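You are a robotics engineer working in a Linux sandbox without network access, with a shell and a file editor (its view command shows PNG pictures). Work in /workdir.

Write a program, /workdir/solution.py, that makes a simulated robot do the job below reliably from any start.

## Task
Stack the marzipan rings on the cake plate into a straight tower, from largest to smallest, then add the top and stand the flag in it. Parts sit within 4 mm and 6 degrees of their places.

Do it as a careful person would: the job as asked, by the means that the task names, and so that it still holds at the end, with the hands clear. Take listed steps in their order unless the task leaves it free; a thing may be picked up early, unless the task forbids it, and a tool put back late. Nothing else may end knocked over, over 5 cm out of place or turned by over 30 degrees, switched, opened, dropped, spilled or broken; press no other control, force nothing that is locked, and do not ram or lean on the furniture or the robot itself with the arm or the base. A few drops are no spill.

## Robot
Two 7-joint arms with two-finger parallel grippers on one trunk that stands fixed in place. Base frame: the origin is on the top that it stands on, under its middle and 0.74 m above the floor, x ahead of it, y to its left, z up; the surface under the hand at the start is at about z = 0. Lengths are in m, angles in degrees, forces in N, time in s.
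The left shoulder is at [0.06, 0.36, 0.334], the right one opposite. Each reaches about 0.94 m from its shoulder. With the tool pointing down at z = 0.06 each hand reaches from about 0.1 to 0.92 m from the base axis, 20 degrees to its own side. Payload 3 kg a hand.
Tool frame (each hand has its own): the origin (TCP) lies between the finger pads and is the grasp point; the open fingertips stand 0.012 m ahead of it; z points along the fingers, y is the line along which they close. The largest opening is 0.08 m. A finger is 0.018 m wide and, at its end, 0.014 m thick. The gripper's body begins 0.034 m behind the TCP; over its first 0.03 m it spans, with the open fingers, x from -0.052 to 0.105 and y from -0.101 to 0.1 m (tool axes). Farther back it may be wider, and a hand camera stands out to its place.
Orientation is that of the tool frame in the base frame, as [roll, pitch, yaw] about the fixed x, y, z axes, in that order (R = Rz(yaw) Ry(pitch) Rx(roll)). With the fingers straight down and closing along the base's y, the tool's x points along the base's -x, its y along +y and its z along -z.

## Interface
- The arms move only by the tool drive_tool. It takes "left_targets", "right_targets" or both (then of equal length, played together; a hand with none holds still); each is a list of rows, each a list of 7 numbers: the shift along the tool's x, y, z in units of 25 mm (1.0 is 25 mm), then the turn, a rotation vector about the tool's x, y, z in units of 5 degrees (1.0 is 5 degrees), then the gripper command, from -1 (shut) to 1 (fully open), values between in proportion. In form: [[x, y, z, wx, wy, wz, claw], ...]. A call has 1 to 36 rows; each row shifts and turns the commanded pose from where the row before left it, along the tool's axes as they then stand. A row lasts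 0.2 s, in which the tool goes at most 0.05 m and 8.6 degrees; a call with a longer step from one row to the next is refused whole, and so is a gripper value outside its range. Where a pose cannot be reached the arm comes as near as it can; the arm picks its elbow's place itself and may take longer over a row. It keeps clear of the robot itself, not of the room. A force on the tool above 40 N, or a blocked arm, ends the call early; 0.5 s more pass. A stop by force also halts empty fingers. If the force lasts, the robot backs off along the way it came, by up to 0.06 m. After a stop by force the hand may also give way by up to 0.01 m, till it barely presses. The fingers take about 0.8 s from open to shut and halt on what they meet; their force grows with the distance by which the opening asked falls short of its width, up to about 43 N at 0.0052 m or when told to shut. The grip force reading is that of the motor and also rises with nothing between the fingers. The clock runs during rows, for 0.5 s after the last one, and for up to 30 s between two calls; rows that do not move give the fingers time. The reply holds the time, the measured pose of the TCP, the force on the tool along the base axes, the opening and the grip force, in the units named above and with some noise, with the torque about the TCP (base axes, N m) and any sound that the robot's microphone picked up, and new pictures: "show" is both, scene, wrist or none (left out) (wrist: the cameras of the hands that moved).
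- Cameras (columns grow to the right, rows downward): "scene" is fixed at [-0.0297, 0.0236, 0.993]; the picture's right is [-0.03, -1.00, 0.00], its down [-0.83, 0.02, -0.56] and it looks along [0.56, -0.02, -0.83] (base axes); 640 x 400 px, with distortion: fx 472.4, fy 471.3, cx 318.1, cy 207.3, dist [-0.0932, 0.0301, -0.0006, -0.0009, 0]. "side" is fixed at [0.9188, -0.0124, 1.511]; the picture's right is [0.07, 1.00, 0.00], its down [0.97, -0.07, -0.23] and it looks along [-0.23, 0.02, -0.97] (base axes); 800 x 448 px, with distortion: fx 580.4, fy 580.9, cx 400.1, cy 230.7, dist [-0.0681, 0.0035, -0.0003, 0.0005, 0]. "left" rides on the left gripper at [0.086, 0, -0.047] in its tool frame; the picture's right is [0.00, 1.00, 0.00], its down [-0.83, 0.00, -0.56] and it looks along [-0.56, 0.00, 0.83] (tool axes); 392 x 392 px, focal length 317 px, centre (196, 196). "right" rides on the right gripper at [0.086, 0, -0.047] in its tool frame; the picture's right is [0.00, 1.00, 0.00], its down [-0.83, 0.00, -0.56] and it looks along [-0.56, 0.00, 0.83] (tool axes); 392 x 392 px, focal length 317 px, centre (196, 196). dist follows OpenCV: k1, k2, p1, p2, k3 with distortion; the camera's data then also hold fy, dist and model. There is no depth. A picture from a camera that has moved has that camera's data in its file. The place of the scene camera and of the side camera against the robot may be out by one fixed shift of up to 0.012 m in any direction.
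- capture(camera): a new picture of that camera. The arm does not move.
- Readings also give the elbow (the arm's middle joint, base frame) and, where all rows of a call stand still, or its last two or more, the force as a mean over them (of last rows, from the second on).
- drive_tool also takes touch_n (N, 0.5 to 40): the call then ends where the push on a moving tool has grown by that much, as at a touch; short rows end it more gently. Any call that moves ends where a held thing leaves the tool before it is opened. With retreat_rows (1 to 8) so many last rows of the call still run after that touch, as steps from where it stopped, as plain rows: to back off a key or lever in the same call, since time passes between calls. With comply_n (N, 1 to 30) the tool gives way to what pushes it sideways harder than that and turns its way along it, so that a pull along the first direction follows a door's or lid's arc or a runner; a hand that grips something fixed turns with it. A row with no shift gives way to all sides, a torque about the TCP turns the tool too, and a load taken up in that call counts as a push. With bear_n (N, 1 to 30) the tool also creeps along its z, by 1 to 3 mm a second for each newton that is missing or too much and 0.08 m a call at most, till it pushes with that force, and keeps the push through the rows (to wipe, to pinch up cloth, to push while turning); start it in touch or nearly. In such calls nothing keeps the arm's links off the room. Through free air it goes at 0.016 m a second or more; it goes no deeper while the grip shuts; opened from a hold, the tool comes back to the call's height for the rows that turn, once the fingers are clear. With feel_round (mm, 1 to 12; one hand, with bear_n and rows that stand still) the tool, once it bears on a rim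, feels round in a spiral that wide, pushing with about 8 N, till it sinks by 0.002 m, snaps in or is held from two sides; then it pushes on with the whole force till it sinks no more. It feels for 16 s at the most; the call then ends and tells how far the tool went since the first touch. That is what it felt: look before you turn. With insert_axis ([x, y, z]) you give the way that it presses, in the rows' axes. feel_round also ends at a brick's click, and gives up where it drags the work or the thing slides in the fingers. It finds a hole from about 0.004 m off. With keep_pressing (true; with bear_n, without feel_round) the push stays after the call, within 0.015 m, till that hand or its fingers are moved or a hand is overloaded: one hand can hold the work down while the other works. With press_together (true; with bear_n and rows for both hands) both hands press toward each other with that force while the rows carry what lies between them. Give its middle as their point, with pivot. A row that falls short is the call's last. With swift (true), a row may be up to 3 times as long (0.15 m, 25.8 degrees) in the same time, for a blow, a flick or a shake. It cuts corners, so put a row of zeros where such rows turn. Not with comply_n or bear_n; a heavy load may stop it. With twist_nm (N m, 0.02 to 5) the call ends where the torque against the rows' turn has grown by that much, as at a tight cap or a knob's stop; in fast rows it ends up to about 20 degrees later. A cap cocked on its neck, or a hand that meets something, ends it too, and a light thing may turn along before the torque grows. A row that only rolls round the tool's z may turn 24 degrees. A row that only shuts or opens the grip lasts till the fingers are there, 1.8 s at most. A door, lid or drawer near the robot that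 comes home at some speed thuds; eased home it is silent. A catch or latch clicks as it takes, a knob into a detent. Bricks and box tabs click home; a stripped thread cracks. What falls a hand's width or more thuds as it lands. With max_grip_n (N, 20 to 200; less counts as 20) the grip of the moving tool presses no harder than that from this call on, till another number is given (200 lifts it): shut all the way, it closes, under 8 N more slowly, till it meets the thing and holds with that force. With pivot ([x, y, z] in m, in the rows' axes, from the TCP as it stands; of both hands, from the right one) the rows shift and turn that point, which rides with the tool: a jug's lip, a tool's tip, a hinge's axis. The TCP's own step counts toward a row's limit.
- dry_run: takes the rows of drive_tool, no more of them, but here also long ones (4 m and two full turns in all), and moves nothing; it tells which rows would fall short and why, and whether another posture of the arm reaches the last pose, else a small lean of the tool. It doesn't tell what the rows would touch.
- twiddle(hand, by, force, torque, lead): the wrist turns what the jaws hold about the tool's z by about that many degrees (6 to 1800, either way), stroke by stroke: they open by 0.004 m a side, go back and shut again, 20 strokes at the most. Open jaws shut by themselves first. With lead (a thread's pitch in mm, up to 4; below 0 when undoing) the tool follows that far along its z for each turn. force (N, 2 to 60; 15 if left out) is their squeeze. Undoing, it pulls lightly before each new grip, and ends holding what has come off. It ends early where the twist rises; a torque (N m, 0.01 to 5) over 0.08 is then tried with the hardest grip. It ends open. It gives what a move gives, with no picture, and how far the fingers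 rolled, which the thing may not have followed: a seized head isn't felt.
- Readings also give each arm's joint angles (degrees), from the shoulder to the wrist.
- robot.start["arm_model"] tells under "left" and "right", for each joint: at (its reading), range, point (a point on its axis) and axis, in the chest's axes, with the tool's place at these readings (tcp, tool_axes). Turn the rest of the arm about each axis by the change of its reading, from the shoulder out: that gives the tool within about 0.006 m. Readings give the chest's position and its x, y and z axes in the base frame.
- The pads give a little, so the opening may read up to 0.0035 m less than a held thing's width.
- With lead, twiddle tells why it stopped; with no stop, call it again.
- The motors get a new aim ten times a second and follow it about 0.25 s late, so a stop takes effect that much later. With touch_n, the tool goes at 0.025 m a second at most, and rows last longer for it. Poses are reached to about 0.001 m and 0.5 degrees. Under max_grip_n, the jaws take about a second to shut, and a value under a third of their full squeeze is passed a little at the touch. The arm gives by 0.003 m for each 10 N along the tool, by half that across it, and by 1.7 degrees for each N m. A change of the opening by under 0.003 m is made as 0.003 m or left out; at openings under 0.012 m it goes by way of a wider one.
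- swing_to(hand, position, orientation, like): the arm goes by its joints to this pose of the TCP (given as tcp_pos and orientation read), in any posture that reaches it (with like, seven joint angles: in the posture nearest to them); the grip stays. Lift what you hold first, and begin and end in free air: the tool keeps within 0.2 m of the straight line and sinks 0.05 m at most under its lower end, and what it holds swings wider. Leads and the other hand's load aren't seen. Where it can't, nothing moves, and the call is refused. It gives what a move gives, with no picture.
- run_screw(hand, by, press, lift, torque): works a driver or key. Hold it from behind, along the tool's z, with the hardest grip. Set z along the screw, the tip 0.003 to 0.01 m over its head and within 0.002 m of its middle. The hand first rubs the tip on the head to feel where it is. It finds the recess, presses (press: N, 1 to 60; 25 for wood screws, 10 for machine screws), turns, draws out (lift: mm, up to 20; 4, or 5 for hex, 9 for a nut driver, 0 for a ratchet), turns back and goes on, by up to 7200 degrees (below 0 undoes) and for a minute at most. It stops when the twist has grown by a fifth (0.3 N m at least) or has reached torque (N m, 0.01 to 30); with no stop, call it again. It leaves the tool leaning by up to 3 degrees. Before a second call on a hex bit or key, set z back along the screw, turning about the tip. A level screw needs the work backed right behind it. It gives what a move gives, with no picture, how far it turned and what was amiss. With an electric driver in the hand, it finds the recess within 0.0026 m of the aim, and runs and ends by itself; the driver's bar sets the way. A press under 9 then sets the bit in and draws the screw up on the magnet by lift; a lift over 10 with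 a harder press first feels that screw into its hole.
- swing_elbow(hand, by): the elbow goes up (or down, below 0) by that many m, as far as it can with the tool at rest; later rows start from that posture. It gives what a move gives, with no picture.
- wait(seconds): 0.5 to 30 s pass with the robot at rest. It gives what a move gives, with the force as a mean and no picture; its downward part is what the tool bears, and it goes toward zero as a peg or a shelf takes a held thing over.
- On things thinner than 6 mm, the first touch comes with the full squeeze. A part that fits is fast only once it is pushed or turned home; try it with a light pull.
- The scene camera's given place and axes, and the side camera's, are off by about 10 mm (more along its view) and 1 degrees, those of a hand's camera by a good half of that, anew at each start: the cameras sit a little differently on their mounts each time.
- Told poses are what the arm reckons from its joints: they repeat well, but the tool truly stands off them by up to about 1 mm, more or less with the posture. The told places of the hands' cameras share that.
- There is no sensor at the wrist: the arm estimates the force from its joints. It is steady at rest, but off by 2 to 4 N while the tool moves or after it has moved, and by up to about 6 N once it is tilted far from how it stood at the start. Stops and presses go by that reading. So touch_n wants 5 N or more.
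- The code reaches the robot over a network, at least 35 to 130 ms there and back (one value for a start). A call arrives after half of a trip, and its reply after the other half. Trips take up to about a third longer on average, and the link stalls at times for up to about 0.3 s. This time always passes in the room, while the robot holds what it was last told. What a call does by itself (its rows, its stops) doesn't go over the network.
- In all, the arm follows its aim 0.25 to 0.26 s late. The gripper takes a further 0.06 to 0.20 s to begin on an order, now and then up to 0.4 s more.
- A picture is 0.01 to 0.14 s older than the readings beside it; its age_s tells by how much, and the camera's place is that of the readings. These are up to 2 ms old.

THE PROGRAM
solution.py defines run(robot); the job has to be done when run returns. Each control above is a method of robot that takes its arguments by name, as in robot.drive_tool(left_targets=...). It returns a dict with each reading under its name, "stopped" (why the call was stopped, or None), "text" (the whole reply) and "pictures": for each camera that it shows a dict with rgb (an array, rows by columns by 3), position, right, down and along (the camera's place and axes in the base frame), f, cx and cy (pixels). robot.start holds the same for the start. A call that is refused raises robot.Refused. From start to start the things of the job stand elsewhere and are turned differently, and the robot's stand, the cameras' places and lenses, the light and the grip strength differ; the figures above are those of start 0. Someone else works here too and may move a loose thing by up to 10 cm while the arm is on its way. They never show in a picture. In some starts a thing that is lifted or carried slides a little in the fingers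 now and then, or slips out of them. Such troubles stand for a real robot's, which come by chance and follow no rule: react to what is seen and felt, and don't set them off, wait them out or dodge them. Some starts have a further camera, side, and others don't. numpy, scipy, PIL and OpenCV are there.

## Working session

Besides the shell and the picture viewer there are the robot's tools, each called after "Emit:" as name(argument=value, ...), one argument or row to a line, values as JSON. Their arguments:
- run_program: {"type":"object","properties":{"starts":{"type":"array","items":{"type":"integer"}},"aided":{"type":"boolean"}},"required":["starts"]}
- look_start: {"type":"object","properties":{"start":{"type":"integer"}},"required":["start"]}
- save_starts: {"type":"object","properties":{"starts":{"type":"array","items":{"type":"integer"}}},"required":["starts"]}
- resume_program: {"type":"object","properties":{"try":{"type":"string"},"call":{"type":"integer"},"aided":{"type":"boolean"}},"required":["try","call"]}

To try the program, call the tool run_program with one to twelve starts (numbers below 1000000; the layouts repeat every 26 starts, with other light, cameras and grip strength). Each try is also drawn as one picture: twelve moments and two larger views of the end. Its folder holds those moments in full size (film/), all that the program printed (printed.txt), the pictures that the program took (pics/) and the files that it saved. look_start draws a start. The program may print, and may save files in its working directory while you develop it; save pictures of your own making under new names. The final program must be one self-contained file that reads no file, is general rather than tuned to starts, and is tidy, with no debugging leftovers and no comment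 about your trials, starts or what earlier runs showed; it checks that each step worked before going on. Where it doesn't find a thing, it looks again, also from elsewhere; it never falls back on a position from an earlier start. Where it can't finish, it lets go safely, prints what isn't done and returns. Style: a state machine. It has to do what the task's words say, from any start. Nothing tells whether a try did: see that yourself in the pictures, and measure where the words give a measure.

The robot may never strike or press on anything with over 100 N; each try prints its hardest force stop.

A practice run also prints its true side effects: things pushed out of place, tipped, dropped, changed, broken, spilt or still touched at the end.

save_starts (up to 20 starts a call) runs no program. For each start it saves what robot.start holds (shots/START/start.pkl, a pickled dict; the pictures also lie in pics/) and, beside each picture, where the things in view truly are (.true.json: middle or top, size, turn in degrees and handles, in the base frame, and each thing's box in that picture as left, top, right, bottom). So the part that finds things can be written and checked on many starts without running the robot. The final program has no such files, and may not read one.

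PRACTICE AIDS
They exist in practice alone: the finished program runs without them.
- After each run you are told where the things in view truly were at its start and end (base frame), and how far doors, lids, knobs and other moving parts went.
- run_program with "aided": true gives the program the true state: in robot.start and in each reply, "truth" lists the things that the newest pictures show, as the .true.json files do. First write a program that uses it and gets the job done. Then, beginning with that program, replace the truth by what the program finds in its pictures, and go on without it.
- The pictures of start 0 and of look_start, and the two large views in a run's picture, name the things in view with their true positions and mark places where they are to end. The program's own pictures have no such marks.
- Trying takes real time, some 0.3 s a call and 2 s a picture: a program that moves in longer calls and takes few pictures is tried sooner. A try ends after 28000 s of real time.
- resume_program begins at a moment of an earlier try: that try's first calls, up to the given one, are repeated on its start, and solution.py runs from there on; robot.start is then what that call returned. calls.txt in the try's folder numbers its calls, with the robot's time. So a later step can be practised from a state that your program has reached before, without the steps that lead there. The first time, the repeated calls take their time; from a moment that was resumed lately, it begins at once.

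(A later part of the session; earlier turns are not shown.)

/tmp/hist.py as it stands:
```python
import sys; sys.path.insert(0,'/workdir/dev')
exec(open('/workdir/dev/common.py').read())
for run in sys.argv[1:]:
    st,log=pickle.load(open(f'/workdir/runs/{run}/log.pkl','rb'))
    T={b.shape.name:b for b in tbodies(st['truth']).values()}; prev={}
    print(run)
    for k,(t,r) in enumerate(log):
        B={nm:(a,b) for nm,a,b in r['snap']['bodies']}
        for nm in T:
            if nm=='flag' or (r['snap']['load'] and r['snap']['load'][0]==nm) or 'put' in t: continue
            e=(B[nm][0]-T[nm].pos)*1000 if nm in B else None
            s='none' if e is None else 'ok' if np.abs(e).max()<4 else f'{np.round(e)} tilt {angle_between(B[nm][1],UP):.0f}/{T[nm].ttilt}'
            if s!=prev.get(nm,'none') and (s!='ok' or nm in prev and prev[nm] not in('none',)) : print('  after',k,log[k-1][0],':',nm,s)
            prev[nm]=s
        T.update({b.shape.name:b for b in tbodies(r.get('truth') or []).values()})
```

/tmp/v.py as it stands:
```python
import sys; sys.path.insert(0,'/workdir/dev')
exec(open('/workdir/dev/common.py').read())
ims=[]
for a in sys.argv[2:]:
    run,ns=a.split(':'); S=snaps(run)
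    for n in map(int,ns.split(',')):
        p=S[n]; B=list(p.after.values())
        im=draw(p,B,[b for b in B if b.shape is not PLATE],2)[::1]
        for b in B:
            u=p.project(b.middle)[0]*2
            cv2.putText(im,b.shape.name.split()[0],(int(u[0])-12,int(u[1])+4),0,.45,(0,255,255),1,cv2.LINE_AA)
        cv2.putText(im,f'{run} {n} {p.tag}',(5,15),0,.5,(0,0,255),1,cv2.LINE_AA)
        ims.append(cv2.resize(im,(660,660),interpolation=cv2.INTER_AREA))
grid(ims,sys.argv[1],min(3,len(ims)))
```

```bash
cd /workdir && cut -c1-170 runs/026_start64/dev.txt | head -45; python3 /tmp/hist.py 026_start64; python3 /tmp/v.py a64 026_start64:2,3,9,14,15,16
```

```text
   [1] t=2.2 cpu=0.0 find_plate/lookouts/look/use/travel 145 mm ring r 8 p=[0.6606, -0.4607, 0.3342] o=[180.0, 0.0, -180.0] F=[0.0, -0.1, 1.3] gap=0.0802 0.1 q=[-6, 10, -
   [2] t=5.0 cpu=0.0 find_plate/lookouts/look/travel 145 mm ring l 11 p=[0.5275, -0.0, 0.4507] o=[-180.0, -22.1, -180.0] F=[-1.0, 0.5, -1.2] gap=0.0802 0.1 q=[20, 20, 16,
   [3] t=8.1 cpu=0.8 calibrate/look/travel 145 mm ring l 9 p=[0.5272, 0.2274, 0.4509] o=[-180.0, -22.1, -180.0] F=[-2.1, 1.9, -0.5] gap=0.0802 0.0 q=[6, 1, 7, 98, 5, 103,
   [4] t=10.5 cpu=0.0 calibrate/look/travel 145 mm ring l 9 p=[0.5567, 0.1374, 0.2368] o=[-180.0, 0.1, 180.0] F=[-0.7, -0.4, -0.7] gap=0.0802 0.1 q=[12, 6, 12, 126, -2, 4
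   [5] t=13.3 cpu=0.0 calibrate/look/travel 145 mm ring l 11 p=[0.5994, 0.0684, 0.1498] o=[-180.0, 11.9, 135.0] F=[-0.5, -0.2, -0.2] gap=0.0802 0.1 q=[10, 23, 18, 122, -7
   [6] t=16.5 cpu=0.1 calibrate/look/travel 145 mm ring l 13 p=[0.6492, 0.2212, 0.3099] o=[179.8, -15.0, 90.0] F=[-0.2, 0.5, -1.5] gap=0.0802 0.2 q=[2, 14, 17, 104, -20, 
   [7] t=19.3 cpu=0.0 calibrate/look/travel 145 mm ring l 11 p=[0.7075, 0.1543, 0.2203] o=[179.8, -0.1, 45.0] F=[-1.1, 0.4, -0.9] gap=0.0802 0.1 q=[-3, 31, 24, 94, -15, 5
   [8] t=35.5 cpu=11.2 calibrate/look/use/travel 145 mm ring l 22 p=[0.6605, 0.46, 0.335] o=[-179.9, -0.1, -179.9] F=[-0.9, 1.0, -0.7] gap=0.0802 0.1 q=[-11, 10, 2, 105, 
   [9] t=38.3 cpu=0.0 calibrate/look/travel 145 mm ring r 11 p=[0.5267, -0.1929, 0.4522] o=[180.0, -22.0, 179.9] F=[0.7, -0.7, 0.8] gap=0.0802 0.1 q=[9, 2, 8, 96, 6, 103,
   [10] t=40.7 cpu=0.1 calibrate/look/travel 145 mm ring r 9 p=[0.5598, -0.104, 0.2382] o=[179.8, 0.1, -179.8] F=[0.6, -0.4, 1.5] gap=0.0802 0.1 q=[15, 9, 13, 122, -2, 49
   [11] t=43.5 cpu=0.0 calibrate/look/travel 145 mm ring r 11 p=[0.6025, -0.035, 0.1508] o=[179.9, 11.7, -135.1] F=[0.0, -0.4, 0.7] gap=0.0802 0.1 q=[13, 25, 18, 118, -9,
   [12] t=46.7 cpu=0.1 calibrate/look/travel 145 mm ring r 13 p=[0.6536, -0.1877, 0.3113] o=[-179.6, -15.0, -90.1] F=[-0.8, -0.1, 1.1] gap=0.0802 0.1 q=[4, 17, 18, 100, -
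   [13] t=49.7 cpu=0.1 calibrate/look/travel 145 mm ring r 12 p=[0.7132, -0.1221, 0.2207] o=[179.8, 0.3, -45.1] F=[0.1, -0.1, 0.8] gap=0.0802 0.0 q=[-1, 35, 26, 89, -16, 
   [14] t=67.4 cpu=12.7 search/lookouts/look/use/travel 145 mm ring r 22 p=[0.6598, -0.4594, 0.3357] o=[179.9, 0.3, -179.8] F=[0.6, 0.7, 0.9] gap=0.0802 0.2 q=[-12, 10, 3
   [15] t=70.8 cpu=0.1 search/lookouts/look/travel 145 mm ring l 14 p=[0.5273, 0.0001, 0.4502] o=[-180.0, -22.1, 179.8] F=[-2.7, 0.2, 0.2] gap=0.0802 0.0 q=[17, 20, 21, 7
   [16] t=78.7 cpu=5.5 search/lookouts/look/travel 145 mm ring l 9 p=[0.5274, 0.2511, 0.4515] o=[-180.0, -22.1, 179.8] F=[-2.2, 0.0, -0.1] gap=0.0802 0.0 q=[1, 0, 10, 98,
   [17] t=85.4 cpu=4.1 search/lookouts/look/use/travel 145 mm ring l 10 p=[0.659, 0.4607, 0.3346] o=[179.7, 0.1, -179.8] F=[-1.1, -0.2, -0.5] gap=0.0802 0.0 q=[-10, 10, 0
   [18] t=88.0 cpu=0.1 search/lookouts/look/travel 145 mm ring r 10 p=[0.5283, -0.2505, 0.4518] o=[-179.7, -22.1, 179.9] F=[-0.4, 0.5, 1.8] gap=0.0802 0.0 q=[-1, 0, 12, 9
   [19] t=95.4 cpu=3.1 search/lookouts/look/travel 145 mm ring r 19 p=[0.7281, -0.3774, 0.2929] o=[-179.9, -34.1, -100.1] F=[-0.8, -1.1, 1.8] gap=0.0802 0.1 q=[-1, 30, 11
   [20] t=101.9 cpu=1.9 search/lookouts/look/travel 145 mm ring r 20 p=[0.4428, -0.4203, 0.2933] o=[179.4, -34.0, -179.6] F=[0.3, 0.9, 1.1] gap=0.0802 0.1 q=[-11, -4, 4, 
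   [21] t=106.5 cpu=1.8 search/lookouts/look/travel 145 mm ring r 11 p=[0.4942, -0.1003, 0.2908] o=[-179.8, -34.1, 179.9] F=[-1.2, -0.5, 1.5] gap=0.0802 0.0 q=[8, 15, 19,
   [22] t=114.4 cpu=2.0 search/lookouts/look/travel 145 mm ring r 27 p=[0.6989, -0.0628, 0.2932] o=[180.0, -34.2, -60.1] F=[0.1, -1.9, 0.3] gap=0.0802 0.1 q=[15, 34, 25, 
   [23] t=121.7 cpu=1.9 search/lookouts/look/use/travel 145 mm ring r 24 p=[0.6595, -0.4602, 0.3335] o=[179.7, -0.1, -179.9] F=[0.1, 0.1, 1.2] gap=0.0802 0.1 q=[-17, 10, 
   [24] t=126.1 cpu=0.1 search/lookouts/look/travel 145 mm ring l 19 p=[0.7277, 0.3775, 0.2922] o=[-179.9, -33.9, 100.0] F=[-1.1, 1.2, -1.6] gap=0.0802 0.1 q=[2, 29, 6, 8
   [25] t=131.8 cpu=1.1 search/lookouts/look/travel 145 mm ring l 20 p=[0.4432, 0.4203, 0.2918] o=[-180.0, -33.8, 180.0] F=[-2.0, 1.1, -0.1] gap=0.0802 0.1 q=[-6, -4, -1,
   [26] t=135.1 cpu=0.6 search/lookouts/look/travel 145 mm ring l 11 p=[0.4935, 0.1002, 0.2927] o=[180.0, -34.2, -180.0] F=[-2.0, 1.2, 0.3] gap=0.0802 0.1 q=[11, 14, 15, 
   [27] t=141.7 cpu=0.6 search/lookouts/look/travel 145 mm ring l 27 p=[0.6987, 0.0633, 0.2924] o=[179.8, -33.8, 60.2] F=[0.2, 1.3, -0.9] gap=0.0802 0.1 q=[17, 33, 21, 82
   [28] t=148.0 cpu=0.6 search/lookouts/look/travel 145 mm ring l 26 p=[0.5272, -0.0002, 0.4502] o=[179.7, -21.8, -179.9] F=[-2.0, 1.8, 0.1] gap=0.0802 0.0 q=[19, 20, 18,
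   [29] t=157.3 cpu=6.9 search/lookouts/look/travel 145 mm ring l 9 p=[0.5283, 0.2517, 0.4509] o=[-179.8, -21.9, 179.9] F=[-1.4, 1.4, -1.0] gap=0.0802 0.1 q=[4, 0, 8, 98,
   [30] t=164.5 cpu=4.6 search/lookouts/look/use/travel 145 mm ring l 10 p=[0.6599, 0.4597, 0.3336] o=[179.7, -0.3, 180.0] F=[-1.1, 1.7, -1.2] gap=0.0802 0.1 q=[-7, 10, -
   [31] t=167.1 cpu=0.0 search/lookouts/look/travel 145 mm ring r 10 p=[0.5283, -0.249, 0.4516] o=[180.0, -21.9, 179.9] F=[-0.6, -0.5, 1.2] gap=0.0802 0.1 q=[-5, 0, 16, 9
   [32] t=176.2 cpu=4.7 search/lookouts/look/travel 145 mm ring r 19 p=[0.728, -0.379, 0.2931] o=[179.8, -34.2, -99.9] F=[-1.0, 0.5, 1.0] gap=0.0802 0.2 q=[-7, 31, 18, 84
   [33] t=183.2 cpu=2.5 search/lookouts/look/travel 145 mm ring r 20 p=[0.443, -0.42, 0.2926] o=[179.9, -34.0, 180.0] F=[-0.1, 0.2, 0.4] gap=0.0802 0.2 q=[-18, -4, 11, 12
   [34] t=187.8 cpu=1.8 search/lookouts/look/travel 145 mm ring r 11 p=[0.4927, -0.1005, 0.293] o=[-180.0, -34.0, 180.0] F=[0.1, -0.4, 1.4] gap=0.0802 0.0 q=[-1, 15, 29, 
   [35] t=195.8 cpu=2.0 search/lookouts/look/travel 145 mm ring r 27 p=[0.6983, -0.0624, 0.2932] o=[-179.9, -34.0, -60.2] F=[0.0, -0.5, 0.3] gap=0.0802 0.1 q=[11, 35, 30,
   [36] t=203.1 cpu=1.9 search/lookouts/look/use/travel 145 mm ring r 24 p=[0.6625, -0.4599, 0.3348] o=[-180.0, 0.0, -179.5] F=[0.3, 0.5, -0.1] gap=0.0802 0.0 q=[-23, 11,
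   [37] t=207.5 cpu=0.1 search/lookouts/look/travel 145 mm ring l 19 p=[0.728, 0.3777, 0.2926] o=[-180.0, -33.6, 99.9] F=[-1.1, 2.5, -0.4] gap=0.0802 0.0 q=[4, 29, 4, 85,
   [38] t=212.8 cpu=0.8 search/lookouts/look/travel 145 mm ring l 20 p=[0.4427, 0.4202, 0.2925] o=[179.9, -33.9, 180.0] F=[-1.7, 1.3, -0.1] gap=0.0802 0.1 q=[-4, -4, -3, 
   [39] t=216.0 cpu=0.4 search/lookouts/look/travel 145 mm ring l 11 p=[0.4941, 0.1, 0.2912] o=[179.8, -33.9, 180.0] F=[-2.2, 1.8, 0.3] gap=0.0802 0.0 q=[13, 14, 13, 105,
   [40] t=222.3 cpu=0.4 search/lookouts/look/travel 145 mm ring l 27 p=[0.6988, 0.0632, 0.2917] o=[-179.8, -34.0, 60.1] F=[-0.3, 0.6, -1.7] gap=0.0802 0.0 q=[20, 33, 17, 
   [41] t=228.1 cpu=0.4 finish/rest_hands/use/travel 145 mm ring l 24 p=[0.6607, 0.4601, 0.3329] o=[-179.9, -0.1, 179.9] F=[-1.4, -0.3, -0.6] gap=0.0802 0.1 q=[-9, 11, -1
Not done: 145 mm ring, 135 mm ring, 125 mm ring, 115 mm ring, 105 mm ring, 95 mm ring, 85 mm ring, 75 mm ring, 65 mm ring, 55 mm ring, top, flag
the 145 mm ring was not found
left mount [1.3 3.5 5.7]
right mount [ 1.   3.6 -0.8]
026_start64
  after 2 find_plate/lookouts/look/travel 145 mm ring : plate [-5. -0.  0.] tilt 0/0
  after 7 calibrate/look/travel 145 mm ring : plate ok
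  after 7 calibrate/look/travel 145 mm ring : 85 mm ring [ 33. 633.   2.] tilt 7/0
  after 15 search/lookouts/look/travel 145 mm ring : top none
  after 16 search/lookouts/look/travel 145 mm ring : 145 mm ring none
  after 16 search/lookouts/look/travel 145 mm ring : 85 mm ring [ 32. 634.   4.] tilt 5/0
  after 16 search/lookouts/look/travel 145 mm ring : 55 mm ring [ 4.  1. -7.] tilt 13/15
  after 22 search/lookouts/look/travel 145 mm ring : 145 mm ring none
  after 24 search/lookouts/look/travel 145 mm ring : 85 mm ring none
  after 24 search/lookouts/look/travel 145 mm ring : 55 mm ring [-0. -2. -7.] tilt 11/15
  after 27 search/lookouts/look/travel 145 mm ring : 135 mm ring none
  after 27 search/lookouts/look/travel 145 mm ring : 125 mm ring none
  after 27 search/lookouts/look/travel 145 mm ring : 115 mm ring none
  after 27 search/lookouts/look/travel 145 mm ring : 105 mm ring none
  after 27 search/lookouts/look/travel 145 mm ring : 95 mm ring none
  after 27 search/lookouts/look/travel 145 mm ring : 75 mm ring none
  after 27 search/lookouts/look/travel 145 mm ring : 65 mm ring none
  after 27 search/lookouts/look/travel 145 mm ring : 55 mm ring none
  after 27 search/lookouts/look/travel 145 mm ring : top none
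  after 28 search/lookouts/look/travel 145 mm ring : 75 mm ring [  48. -455.    2.] tilt 12/0
  after 29 search/lookouts/look/travel 145 mm ring : 95 mm ring [ 4. -1. -6.] tilt 12/12
  after 29 search/lookouts/look/travel 145 mm ring : 55 mm ring [ 2.  2. -6.] tilt 8/15
  after 31 search/lookouts/look/travel 145 mm ring : 75 mm ring none
  after 35 search/lookouts/look/travel 145 mm ring : 145 mm ring none
  after 37 search/lookouts/look/travel 145 mm ring : 95 mm ring [ 1. -3. -4.] tilt 10/12
  after 37 search/lookouts/look/travel 145 mm ring : 55 mm ring [-0. -2. -7.] tilt 11/15
  after 40 search/lookouts/look/travel 145 mm ring : 135 mm ring none
  after 40 search/lookouts/look/travel 145 mm ring : 125 mm ring none
  after 40 search/lookouts/look/travel 145 mm ring : 115 mm ring none
  after 40 search/lookouts/look/travel 145 mm ring : 105 mm ring none
  after 40 search/lookouts/look/travel 145 mm ring : 95 mm ring none
  after 40 search/lookouts/look/travel 145 mm ring : 85 mm ring none
  after 40 search/lookouts/look/travel 145 mm ring : 75 mm ring none
  after 40 search/lookouts/look/travel 145 mm ring : 65 mm ring none
  after 40 search/lookouts/look/travel 145 mm ring : 55 mm ring none
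  after 40 search/lookouts/look/travel 145 mm ring : top noneTraceback (most recent call last):
  File "/tmp/v.py", line 7, in <module>
    p=S[n]; B=list(p.after.values())
      ~^^^
KeyError: 14
```

View /workdir/v/a64.png

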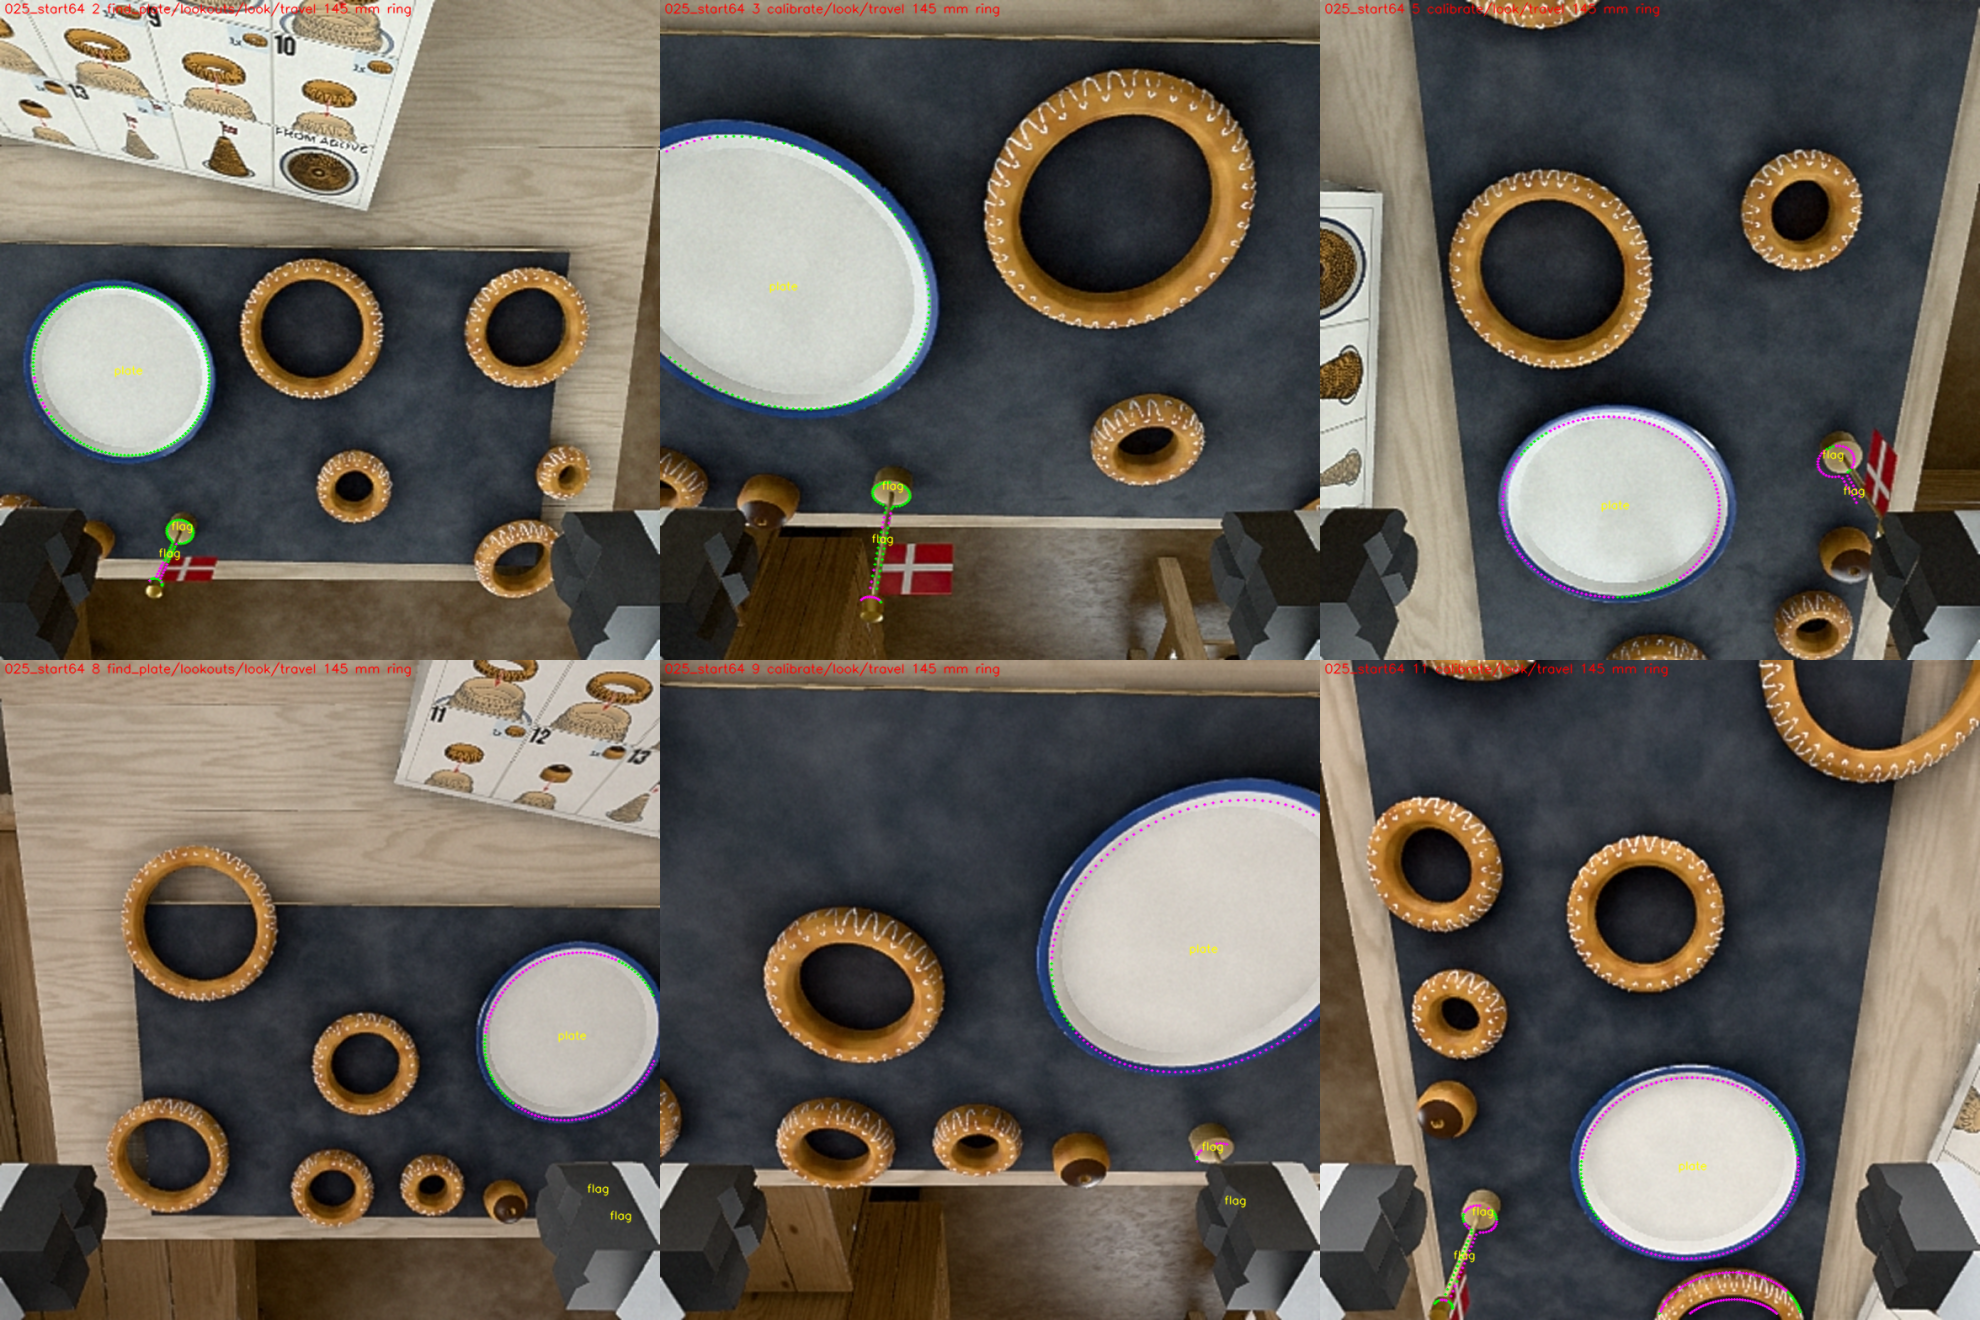

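```bash
cd /workdir && grep -n "115 mm ring" runs/026_start73/dev.txt | cut -c1-130,200-330 | head -24; grep -n "75 mm ring" runs/026_start74/dev.txt | cut -c1-130,190-330 | head -40
```

```text
61:   [52] t=143.1 cpu=0.4 inspect/look/use/travel 115 mm ring r 15 p=[0.661, -0.4606, 0.3335] o=[180.0, 0.0, -179.6] F=[-1.1, 0.6
62:   [53] t=147.9 cpu=0.1 inspect/look/travel 115 mm ring l 21 p=[0.3823, 0.4156, 0.1436] o=[180.0, 11.7, 59.0] F=[1.6, 0.3, 1.5]
63:   [54] t=150.0 cpu=0.3 inspect/travel 115 mm ring l 6 p=[0.3875, 0.3492, 0.0746] o=[172.1, 16.8, 57.1] F=[-1.4, 0.4, 0.5] gap=
64:   [55] t=153.1 cpu=0.2 grasp 115 mm ring l 11 p=[0.3864, 0.3348, 0.0329] o=[172.2, 16.8, 57.5] F=[-0.4, 0.2, -0.2] gap=0.0332 
66:   [56] t=155.3 cpu=0.0 grasp 115 mm ring l 3 p=[0.3862, 0.3346, 0.0329] o=[172.3, 16.5, 57.9] F=[-0.8, 1.4, -0.1] gap=0.017 11
67:   [58] t=157.1 cpu=0.1 grasp 115 mm ring l 5 p=[0.3817, 0.3348, 0.0674] o=[172.2, 16.5, 57.9] F=[-1.0, 0.4, -0.2] gap=0.017 11ilt 9 est [  0.5 -48.    9.4]
68:   [59] t=162.0 cpu=0.2 carry/travel 115 mm ring l 27 p=[0.5198, -0.0142, 0.2482] o=[180.0, 21.0, 60.7] F=[0.1, -1.2, 0.6] gap=and): the held thing left the tool; the commanded pose is now the measured one held true [ 71.2  23.2 151.7] tilt 78 est [  0.5 -48
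69:115 mm ring: it slipped out of the fingers
70:   [60] t=163.6 cpu=0.0 recover 115 mm ring l 5 p=[0.5269, -0.0011, 0.2859] o=[179.9, 21.0, 60.7] F=[0.6, 1.9, 0.7] gap=0.0143 15  0.081]->[ 0.53  -0.009  0.074] tilt 47
71:   [61] t=168.3 cpu=0.1 search/lookouts/look/travel 115 mm ring l 20 p=[0.4198, 0.0268, 0.2387] o=[179.8, -9.9, 159.9] F=[0.3, 
72:   [62] t=171.1 cpu=0.8 search/lookouts/look/travel 115 mm ring l 7 p=[0.4565, 0.0048, 0.229] o=[179.9, -10.1, 179.9] F=[0.4, 1
73:   [63] t=175.6 cpu=0.9 survey/look/travel 115 mm ring l 15 p=[0.4239, 0.1246, 0.2002] o=[-179.8, 18.1, 115.3] F=[0.9, 1.9, 1.0
74:   [64] t=178.2 cpu=0.1 survey/look/travel 115 mm ring l 10 p=[0.5153, 0.1325, 0.2001] o=[-180.0, 17.9, 75.2] F=[-0.5, -0.6, 1.
75:   [65] t=181.7 cpu=0.1 survey/look/travel 115 mm ring l 14 p=[0.6092, 0.038, 0.2002] o=[-180.0, 17.9, 14.8] F=[0.0, 0.4, 0.7] 
79:   [66] t=188.7 cpu=1.4 inspect/look/travel 115 mm ring l 25 p=[0.4295, 0.0187, 0.2221] o=[-179.9, 0.0, 159.9] F=[1.6, -1.3, -1
80:   [67] t=191.2 cpu=0.7 inspect/travel 115 mm ring l 6 p=[0.4429, -0.0336, 0.133] o=[-180.0, -0.1, 150.1] F=[0.7, -0.5, 0.1] ga
81:115 mm ring: the two views of it disagree
82:   [68] t=193.2 cpu=0.2 recover 115 mm ring l 6 p=[0.442, -0.0339, 0.1732] o=[180.0, -0.1, 150.0] F=[0.3, 0.1, -0.4] gap=0.0329
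83:   [69] t=195.7 cpu=1.0 inspect/look/travel 115 mm ring l 5 p=[0.4302, 0.0296, 0.2207] o=[180.0, 0.0, 150.1] F=[-0.6, -0.1, 0.1
84:   [70] t=198.1 cpu=0.6 inspect/travel 115 mm ring l 6 p=[0.443, -0.032, 0.1338] o=[179.9, -0.2, 150.0] F=[0.4, 1.0, -0.7] gap=
85:115 mm ring: the two views of it disagree
86:   [71] t=200.0 cpu=0.2 recover 115 mm ring l 6 p=[0.443, -0.0314, 0.1743] o=[179.9, -0.2, 150.0] F=[1.1, 1.2, -0.9] gap=0.0359
87:   [72] t=202.6 cpu=0.9 inspect/look/travel 115 mm ring l 5 p=[0.4303, 0.0313, 0.2209] o=[-180.0, 0.3, 149.9] F=[0.4, -0.2, -0.
88:   [73] t=205.0 cpu=0.7 inspect/travel 115 mm ring l 6 p=[0.4835, 0.0554, 0.1334] o=[-179.8, -0.2, 159.9] F=[0.2, 0.7, -0.5] ga
129:   [107] t=254.4 cpu=0.4 inspect/look/use/travel 75 mm ring r 13 p=[0.6599, -0.4606, 0.3332] o=[179.8, 0.1, -180.0] F=[-1.6, 1
130:   [108] t=257.6 cpu=0.1 inspect/look/travel 75 mm ring l 13 p=[0.5906, 0.191, 0.1428] o=[180.0, -0.3, 110.1] F=[0.0, 0.2, -0.
131:   [109] t=259.5 cpu=0.3 inspect/travel 75 mm ring l 5 p=[0.5751, 0.1509, 0.0716] o=[180.0, 0.1, 109.9] F=[1.4, 0.7, 0.5] gap=
132:   [110] t=262.7 cpu=0.2 grasp 75 mm ring l 12 p=[0.5747, 0.1522, 0.0264] o=[180.0, 0.1, 109.9] F=[-0.8, 0.7, 1.2] gap=0.0338 
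134:   [111] t=265.0 cpu=0.0 grasp 75 mm ring l 3 p=[0.5747, 0.1522, 0.0263] o=[180.0, 0.1, 109.9] F=[-1.1, 0.7, 1.4] gap=0.0177 1
135:   [113] t=266.7 cpu=0.1 grasp 75 mm ring l 5 p=[0.5748, 0.152, 0.0615] o=[180.0, 0.1, 109.9] F=[0.2, 1.0, -1.4] gap=0.0177 14.5] tilt 0 est [ 0.  28.   6.5]
136:   [114] t=269.9 cpu=0.4 carry/travel 75 mm ring l 17 p=[0.4889, -0.0002, 0.2027] o=[-179.8, 0.1, 110.2] F=[-0.1, 0.8, 0.3] ga 13 (left hand): the held thing left the tool; the commanded pose is now the measured one held true [ 15.9  54.4 172.5] tilt 161 est [ 0.  28
137:75 mm ring: it slipped out of the fingers
138:   [115] t=271.7 cpu=0.0 recover 75 mm ring l 6 p=[0.4888, -0.0004, 0.2424] o=[-179.8, 0.1, 110.2] F=[1.9, -0.9, -0.5] gap=0.0
139:   [116] t=273.6 cpu=0.2 search/lookouts/look/travel 75 mm ring l 6 p=[0.4965, 0.1165, 0.2221] o=[179.9, 2.1, 100.1] F=[-0.1, 
140:   [117] t=276.5 cpu=0.3 survey/look/travel 75 mm ring l 10 p=[0.3799, 0.03, 0.2343] o=[179.9, 17.9, 134.7] F=[1.1, 1.1, -0.6]
141:   [118] t=280.0 cpu=0.1 survey/look/travel 75 mm ring l 14 p=[0.5078, 0.0638, 0.234] o=[-179.7, 17.9, 75.2] F=[-0.4, 1.2, -1.
142:   [119] t=283.4 cpu=0.1 survey/look/travel 75 mm ring l 14 p=[0.6024, -0.03, 0.2349] o=[179.9, 17.9, 14.8] F=[-2.0, 0.8, 0.7]
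150:   [120] t=287.7 cpu=1.3 inspect/look/travel 75 mm ring l 12 p=[0.5515, 0.0576, 0.1556] o=[179.9, 0.2, 60.1] F=[0.0, 0.2, -0.3
151:   [121] t=289.8 cpu=0.4 inspect/travel 75 mm ring l 6 p=[0.5189, 0.0646, 0.083] o=[180.0, 21.1, 60.1] F=[-0.5, 1.9, 0.5] gap=
152:   [122] t=292.8 cpu=0.2 grasp 75 mm ring l 11 p=[0.5114, 0.0498, 0.0408] o=[-179.5, 19.4, 60.2] F=[-1.2, 1.9, 0.2] gap=0.0343
154:   [123] t=294.6 cpu=0.0 grasp 75 mm ring l 3 p=[0.5115, 0.0499, 0.0409] o=[-179.5, 19.4, 60.2] F=[-1.1, 2.0, 0.5] gap=0.0174 
155:   [125] t=296.3 cpu=0.1 grasp 75 mm ring l 5 p=[0.5183, 0.0596, 0.0733] o=[-179.5, 19.4, 60.2] F=[-1.9, 0.4, -1.4] gap=0.01742 11.6] tilt 161 est [-0.  28.   6.5]
156:   [126] t=299.7 cpu=0.2 carry/travel 75 mm ring l 13 p=[0.4495, -0.0507, 0.2116] o=[179.9, 0.1, 60.0] F=[0.5, 1.4, -0.1] gap= 27.  11.6] tilt 179 est [-0.  28.   6.5]
158:   [127] t=301.5 cpu=0.1 set_down/put 75 mm ring l 6 p=[0.4494, -0.05, 0.1672] o=[-179.2, -0.2, 60.1] F=[0.1, -0.2, -0.3] gap= 28.  10.8] tilt 180 est [-0.1 28.   6.3]
160:   [128] t=303.0 cpu=0.1 set_down/put/shift_load 75 mm ring l 4 p=[0.4498, -0.0503, 0.161] o=[-179.1, -0.2, 60.0] F=[0.2, 0.9,d in row 4 (left hand): the force on the tool changed by as much as was asked; the commanded pose now li held true [ 0.2 28.  10.6] tilt 180 
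161:   [129] t=304.4 cpu=0.0 set_down/put/let_go 75 mm ring l 3 p=[0.4498, -0.0503, 0.161] o=[-179.1, -0.2, 60.1] F=[0.3, 0.7, 0.0
162:   [130] t=305.9 cpu=0.0 set_down/put/let_go 75 mm ring l 5 p=[0.4497, -0.0507, 0.1962] o=[-179.1, -0.2, 60.1] F=[-0.3, 0.9, -
163:   [131] t=307.5 cpu=0.1 verify/look/travel 75 mm ring l 5 p=[0.4911, -0.0364, 0.2736] o=[-179.9, 0.1, 60.0] F=[0.6, 1.5, 0.9]
164:   [132] t=311.1 cpu=0.2 verify/look/travel 75 mm ring l 14 p=[0.4495, -0.0433, 0.2737] o=[179.8, 0.3, 140.0] F=[1.2, 0.7, -0.
165:75 mm ring: 0.2 mm and 0.9 degrees off
166:   [133] t=315.4 cpu=0.6 inspect/look/use/travel 75 mm ring l 16 p=[0.6591, 0.4602, 0.3337] o=[-179.9, -0.2, -179.7] F=[-0.7, 
167:   [134] t=318.7 cpu=0.1 inspect/look/travel 75 mm ring r 13 p=[0.4623, -0.0928, 0.2787] o=[179.9, 0.1, -109.9] F=[0.3, 0.8, 1
168:   [135] t=321.0 cpu=0.5 inspect/travel 75 mm ring r 6 p=[0.45, -0.0459, 0.2016] o=[-180.0, -0.2, -119.8] F=[-0.9, 0.6, 0.6] g
169:75 mm ring: the two views of it disagree
170:   [136] t=322.9 cpu=0.1 recover 75 mm ring r 6 p=[0.4498, -0.0465, 0.2408] o=[-180.0, -0.2, -119.8] F=[0.0, -0.2, 0.0] gap=0.
171:   [137] t=324.9 cpu=0.5 inspect/look/travel 75 mm ring r 5 p=[0.4587, -0.0864, 0.2743] o=[-179.8, 0.2, -120.1] F=[-0.2, 0.5, 
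172:   [138] t=327.1 cpu=0.5 inspect/travel 75 mm ring r 6 p=[0.4564, -0.0386, 0.2017] o=[179.9, -0.1, -140.0] F=[0.3, 0.5, 0.9] g
173:75 mm ring: the two views of it disagree
174:   [139] t=329.0 cpu=0.1 recover 75 mm ring r 6 p=[0.4563, -0.0386, 0.2418] o=[179.9, -0.2, -140.0] F=[-0.2, 0.1, -0.1] gap=0.
175:   [140] t=331.0 cpu=0.4 inspect/look/travel 75 mm ring r 5 p=[0.4517, -0.0803, 0.2737] o=[179.9, -0.2, -140.0] F=[-0.6, 0.8, 
176:   [141] t=335.4 cpu=0.7 inspect/travel 75 mm ring r 16 p=[0.4982, -0.043, 0.2027] o=[-179.9, -0.1, -50.1] F=[-0.5, 1.7, 1.3] 
177:   [142] t=338.9 cpu=0.5 inspect/look/travel 75 mm ring r 12 p=[0.4636, -0.0919, 0.2778] o=[-180.0, 0.3, -110.2] F=[0.3, 1.9, 
178:   [143] t=341.1 cpu=0.5 inspect/travel 75 mm ring r 6 p=[0.4495, -0.0461, 0.2017] o=[-180.0, -0.2, -119.9] F=[-1.8, 0.3, 2.9]
179:   [144] t=343.3 cpu=0.5 inspect/look/travel 75 mm ring r 6 p=[0.4685, -0.094, 0.2783] o=[-179.9, 0.2, -100.0] F=[-0.7, 1.7, -
```

```bash
cd /workdir && grep -v "^   \[" runs/026_start75/dev.txt | grep -v "^imprint\|^share" | cut -c1-120 | head -100; python3 /tmp/hist.py 026_start75; grep "left the tool" runs/026_start75/dev.txt | cut -c1-400; cat /tmp/acc.py
```

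```text
145 mm ring: it slipped out of the fingers
145 mm ring: in place, 0.8 mm and 0.1 degrees off
135 mm ring: 2.3 mm and 0.2 degrees off
135 mm ring: 2.9 mm and 0.2 degrees off
135 mm ring: 3.2 mm and 0.3 degrees off
135 mm ring: in place, 2.1 mm and 0.3 degrees off
125 mm ring: in place, 0.6 mm and 0.0 degrees off
115 mm ring: in place, 1.5 mm and 0.2 degrees off
105 mm ring: in place, 0.8 mm and 0.1 degrees off
95 mm ring: 2.7 mm and 0.1 degrees off
95 mm ring: in place, 2.0 mm and 0.1 degrees off
85 mm ring: in place, 0.4 mm and 0.0 degrees off
75 mm ring: 2.5 mm and 0.0 degrees off
75 mm ring: in place, 1.3 mm and 0.1 degrees off
65 mm ring: in place, 1.0 mm and 0.1 degrees off
55 mm ring: in place, 1.4 mm and 0.4 degrees off
top: the two views of it disagree
top: the two views of it disagree
top: the two views of it disagree
held 0.39 0.27 [-2.2  0.5 20.5] [ 0.231  0.002 -0.973]
top: it has shifted too far in the fingers
held 0.69 0.33 [-3.5  1.1 17.5] [ 0.343  0.003 -0.939]
held 0.69 0.33 [-3.5  1.1 17.5] [ 0.343  0.003 -0.939]
survey 145 mm ring [0.9 0.3] 0.76 0.8
survey 135 mm ring [1.3 0.5] 0.66 0.11
survey 125 mm ring [-0.2 -0.2] 0.86 0.16
survey 115 mm ring [0.2 0.7] 0.95 0.17
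survey 105 mm ring [ 0.2 -0.8] 0.87 0.2
survey 95 mm ring [0.7 0.7] 0.81 0.21
survey 85 mm ring [-0.3 -0.3] 0.53 0.22
survey 75 mm ring [1.3 0. ] 0.74 0.26
survey 65 mm ring [-0.3 -2.1] 0.55 0.33
survey 55 mm ring [ 1.9 -0.7] 0.7 1.6
held 0.69 0.31 [ 0.1  0.6 14.5] [-0.011  0.004 -1.   ]
held 0.69 0.16 [ 1.4  0.2 17.2] [-0.133  0.003 -0.991]
held 0.69 0.16 [ 0.7  0.2 16. ] [-0.073  0.003 -0.997]
held 0.75 0.15 [ 0.8  0.2 16. ] [-0.073  0.003 -0.997]
top: in place, 2.9 mm and 0.0 degrees off
survey 145 mm ring [1.1 0.3] 0.72 0.8
survey 135 mm ring [1.6 0.3] 0.64 0.12
survey 125 mm ring [-0.  -0.3] 0.84 0.16
survey 115 mm ring [0.3 0.8] 0.89 0.17
survey 105 mm ring [ 0.3 -1.1] 0.79 0.2
survey 95 mm ring [0.7 0.1] 0.77 0.23
survey 85 mm ring [ 0.9 -5.3] 0.42 0.23
survey 75 mm ring [ 1.4 -0.3] 0.7 0.27
survey 65 mm ring [-0.1 -2.5] 0.5 0.31
survey 55 mm ring [ 2.7 -0.4] 0.83 0.53
survey top [ 3.4 -2.4] 0.76 2.16
top: has moved, 4.2 mm off
top: the two views of it disagree
held 0.81 0.33 [ 1.6  0.6 15.9] [-0.149  0.005 -0.989]
held 0.69 0.16 [ 0.8  0.3 14.6] [-0.081  0.004 -0.997]
held 0.75 0.15 [ 0.8  0.3 14.6] [-0.081  0.004 -0.997]
held 0.68 0.33 [ 0.5  0.7 16.2] [-0.059  0.005 -0.998]
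held 0.71 0.17 [ 2.   0.1 19. ] [-0.188  0.003 -0.982]
held 0.65 0.2 [ 2.   0.1 19. ] [-0.188  0.003 -0.982]
top: 3.1 mm and 1.8 degrees off
top: the two views of it disagree
held 0.81 0.33 [ 1.6  0.6 16.5] [-0.145  0.004 -0.989]
held 0.71 0.17 [-0.1  0.4 13.6] [-0.006  0.004 -1.   ]
held 0.83 0.15 [ 1.4  0.2 16.4] [-0.137  0.004 -0.991]
held 0.71 0.17 [-0.1  0.4 13.6] [-0.006  0.004 -1.   ]
top: in place, 1.3 mm and 1.8 degrees off
survey 145 mm ring [0.9 0.3] 0.76 0.8
survey 135 mm ring [1.4 0.7] 0.75 0.11
survey 125 mm ring [-0.4 -0.2] 0.8 0.16
survey 115 mm ring [-0.   0.8] 0.91 0.17
survey 105 mm ring [ 0.1 -1. ] 0.79 0.21
survey 95 mm ring [0.6 0.2] 0.78 0.22
survey 85 mm ring [ 0.4 -4.6] 0.43 0.22
survey 75 mm ring [ 1.4 -0.2] 0.79 0.28
survey 65 mm ring [ 0.5 -2.7] 0.66 0.33
survey 55 mm ring [ 4.  -0.1] 0.74 0.56
55 mm ring: has moved, 4.0 mm off
survey top [ 0.3 -1.3] 0.77 2.17
Not done: 55 mm ring, top, flag
left mount [ 6.7 -0.2  7.5]
right mount [ 2.2  7.4 -9.1]
026_start75
  after 2 find_plate/lookouts/look/travel 145 mm ring : plate [0. 6. 0.] tilt 0/0
  after 7 calibrate/look/travel 145 mm ring : plate ok
  after 7 calibrate/look/travel 145 mm ring : 115 mm ring [ 1.  5. -6.] tilt 10/11
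  after 19 grasp 145 mm ring : 145 mm ring none
  after 102 inspect/look/travel 115 mm ring : 115 mm ring ok
  after 222 inspect/look/travel top : plate [-1.  5.  1.] tilt 0/0
  after 222 inspect/look/travel top : 145 mm ring [-0.  4.  0.] tilt 0/0
  after 222 inspect/look/travel top : 135 mm ring [-1.  4. -0.] tilt 0/0
  after 222 inspect/look/travel top : 105 mm ring [-1.  4.  1.] tilt 0/0
  after 222 inspect/look/travel top : 85 mm ring [-1.  5.  0.] tilt 0/0
  after 222 inspect/look/travel top : 65 mm ring [-0.  5.  0.] tilt 0/0
  after 225 inspect/look/travel top : plate [-0.  4.  1.] tilt 0/0
  after 225 inspect/look/travel top : 145 mm ring ok
  after 225 inspect/look/travel top : 135 mm ring ok
  after 225 inspect/look/travel top : 105 mm ring ok
  after 225 inspect/look/travel top : 85 mm ring [-1.  4.  0.] tilt 0/0
  after 225 inspect/look/travel top : 65 mm ring [-0.  4.  0.] tilt 0/0
  after 231 inspect/look/travel top : plate [-0.  5.  1.] tilt 0/0
  after 231 inspect/look/travel top : 145 mm ring [0. 4. 0.] tilt 0/0
  after 231 inspect/look/travel top : 135 mm ring [-1.  4. -0.] tilt 0/0
  after 231 inspect/look/travel top : 65 mm ring [-0.  5.  0.] tilt 0/0
  after 258 set_down/put/let_go top : plate ok
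  after 258 set_down/put/let_go top : 145 mm ring ok
  after 258 set_down/put/let_go top : 135 mm ring ok
  after 258 set_down/put/let_go top : 85 mm ring ok
  after 258 set_down/put/let_go top : 65 mm ring ok
  after 260 verify/look/travel top : plate [2. 4. 1.] tilt 0/0
  after 260 verify/look/travel top : 145 mm ring [2. 4. 0.] tilt 0/0
  after 260 verify/look/travel top : 85 mm ring [1. 4. 1.] tilt 0/0
  after 260 verify/look/travel top : 65 mm ring [2. 4. 0.] tilt 0/0
  after 264 inspect/look/travel top : plate ok
  after 264 inspect/look/travel top : 145 mm ring ok
  after 264 inspect/look/travel top : 85 mm ring ok
  after 264 inspect/look/travel top : 65 mm ring ok
  after 279 verify/look/travel top : plate [2. 4. 1.] tilt 0/0
  after 279 verify/look/travel top : 85 mm ring [1. 4. 1.] tilt 0/0
  after 279 verify/look/travel top : 65 mm ring [2. 4. 0.] tilt 0/0
  after 279 verify/look/travel top : top none
  after 280 search/lookouts/look/travel top : plate ok
  after 280 search/lookouts/look/travel top : 85 mm ring ok
  after 280 search/lookouts/look/travel top : 65 mm ring ok
  after 281 inspect/look/travel top : top [1. 4. 2.] tilt 0/0
  after 291 set_down/put/let_go top : top ok
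  after 293 verify/look/travel top : plate [2. 4. 1.] tilt 0/0
  after 293 verify/look/travel top : 85 mm ring [2. 4. 1.] tilt 0/0
  after 293 verify/look/travel top : 65 mm ring [2. 4. 1.] tilt 0/0
  after 294 inspect/look/travel top : plate ok
  after 294 inspect/look/travel top : 85 mm ring ok
  after 294 inspect/look/travel top : 65 mm ring ok
  after 294 inspect/look/travel top : top [1. 4. 2.] tilt 0/0
  after 297 inspect/look/travel top : plate [1. 4. 1.] tilt 0/0
  after 297 inspect/look/travel top : 65 mm ring [2. 4. 1.] tilt 0/0
  after 297 inspect/look/travel top : top ok
  after 300 grasp top : 65 mm ring [2. 4. 2.] tilt 0/0
  after 301 grasp top : 65 mm ring [2. 4. 1.] tilt 0/0
  after 308 set_down/put/let_go top : plate ok
  after 308 set_down/put/let_go top : 65 mm ring ok
  after 310 verify/look/travel top : plate [2. 4. 1.] tilt 0/0
  after 310 verify/look/travel top : 65 mm ring [2. 4. 1.] tilt 0/0
   [19] t=69.7 cpu=0.1 grasp 145 mm ring r 5 p=[0.4333, -0.3761, 0.0629] o=[-180.0, 0.2, -140.3] F=[-0.4, 2.0, -1.9] gap=0.0146 0.1 q=[-21, 10, 16, 160, -13, 11, -33] stopped in row 5 (right hand): the held thing left the tool; the commanded pose is now the measured one held true [ 0.2 59.9 42.9] tilt 0 est [-0.  63.   8.5]
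import sys; sys.path.insert(0,'/workdir/dev')
exec(open('/workdir/dev/common.py').read())
A=[]
for run in sys.argv[1:]:
    st,log=pickle.load(open(f'/workdir/runs/{run}/log.pkl','rb'))
    print(run)
    T={}
    for k,(tag,r) in enumerate(log):
        T.update({b.shape.name:b for b in tbodies(r.get('truth') or []).values()})
        if tag.startswith('set_down/put/let_go') and not log[k-1][0].startswith('set_down/put/let_go'):
            nm=tag.split(' ',1)[1]
            h=[h for h in('left','right') if log[k-1][1][h+'_grasp_force']>1]
            if not h: continue
            h=h[0]; pr=log[k-1][1]; tool=tool_of(pr,h); snap=pr['snap']
            pl=[a for n,a,b in snap['bodies'] if n=='plate'][0]
            est=tool.world(snap['load'][1])
            j=k
            while j<len(log)-1 and log[j][0].endswith(nm): j+=1
            T2=dict(T); T2.update({b.shape.name:b for b in tbodies(log[j-1][1].get('truth') or []).values()})
            ver=[a for n,a,b in log[j][1]['snap']['bodies'] if n==nm]; pl2=[a for n,a,b in log[j][1]['snap']['bodies'] if n=='plate'][0]
            tt=lambda v:(v*[1,1,0]@tool.axes)[:2]*1000
            if not ver: continue
            row=np.r_[tt(T2[nm].pos-T2['plate'].pos),tt(est-pl),tt(ver[0]-pl2),tt(pl-T2['plate'].pos),tt(ver[0]-T2[nm].pos)]
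            print(f'{nm:12s} {h[0]} true off {row[:2]} est at release {row[2:4]} verify {row[4:6]} plate err {row[6:8]} part err {row[8:]} z {ver[0][2]*1000:.1f}')
            A.append((nm,row))
for nm in [s.name for s in ORDER]:
    R=np.array([r for n,r in A if n==nm])
    if len(R): print(nm,R.mean(0),'rms',np.sqrt((R[:,:2]**2).sum(1).mean()).round(2))
```

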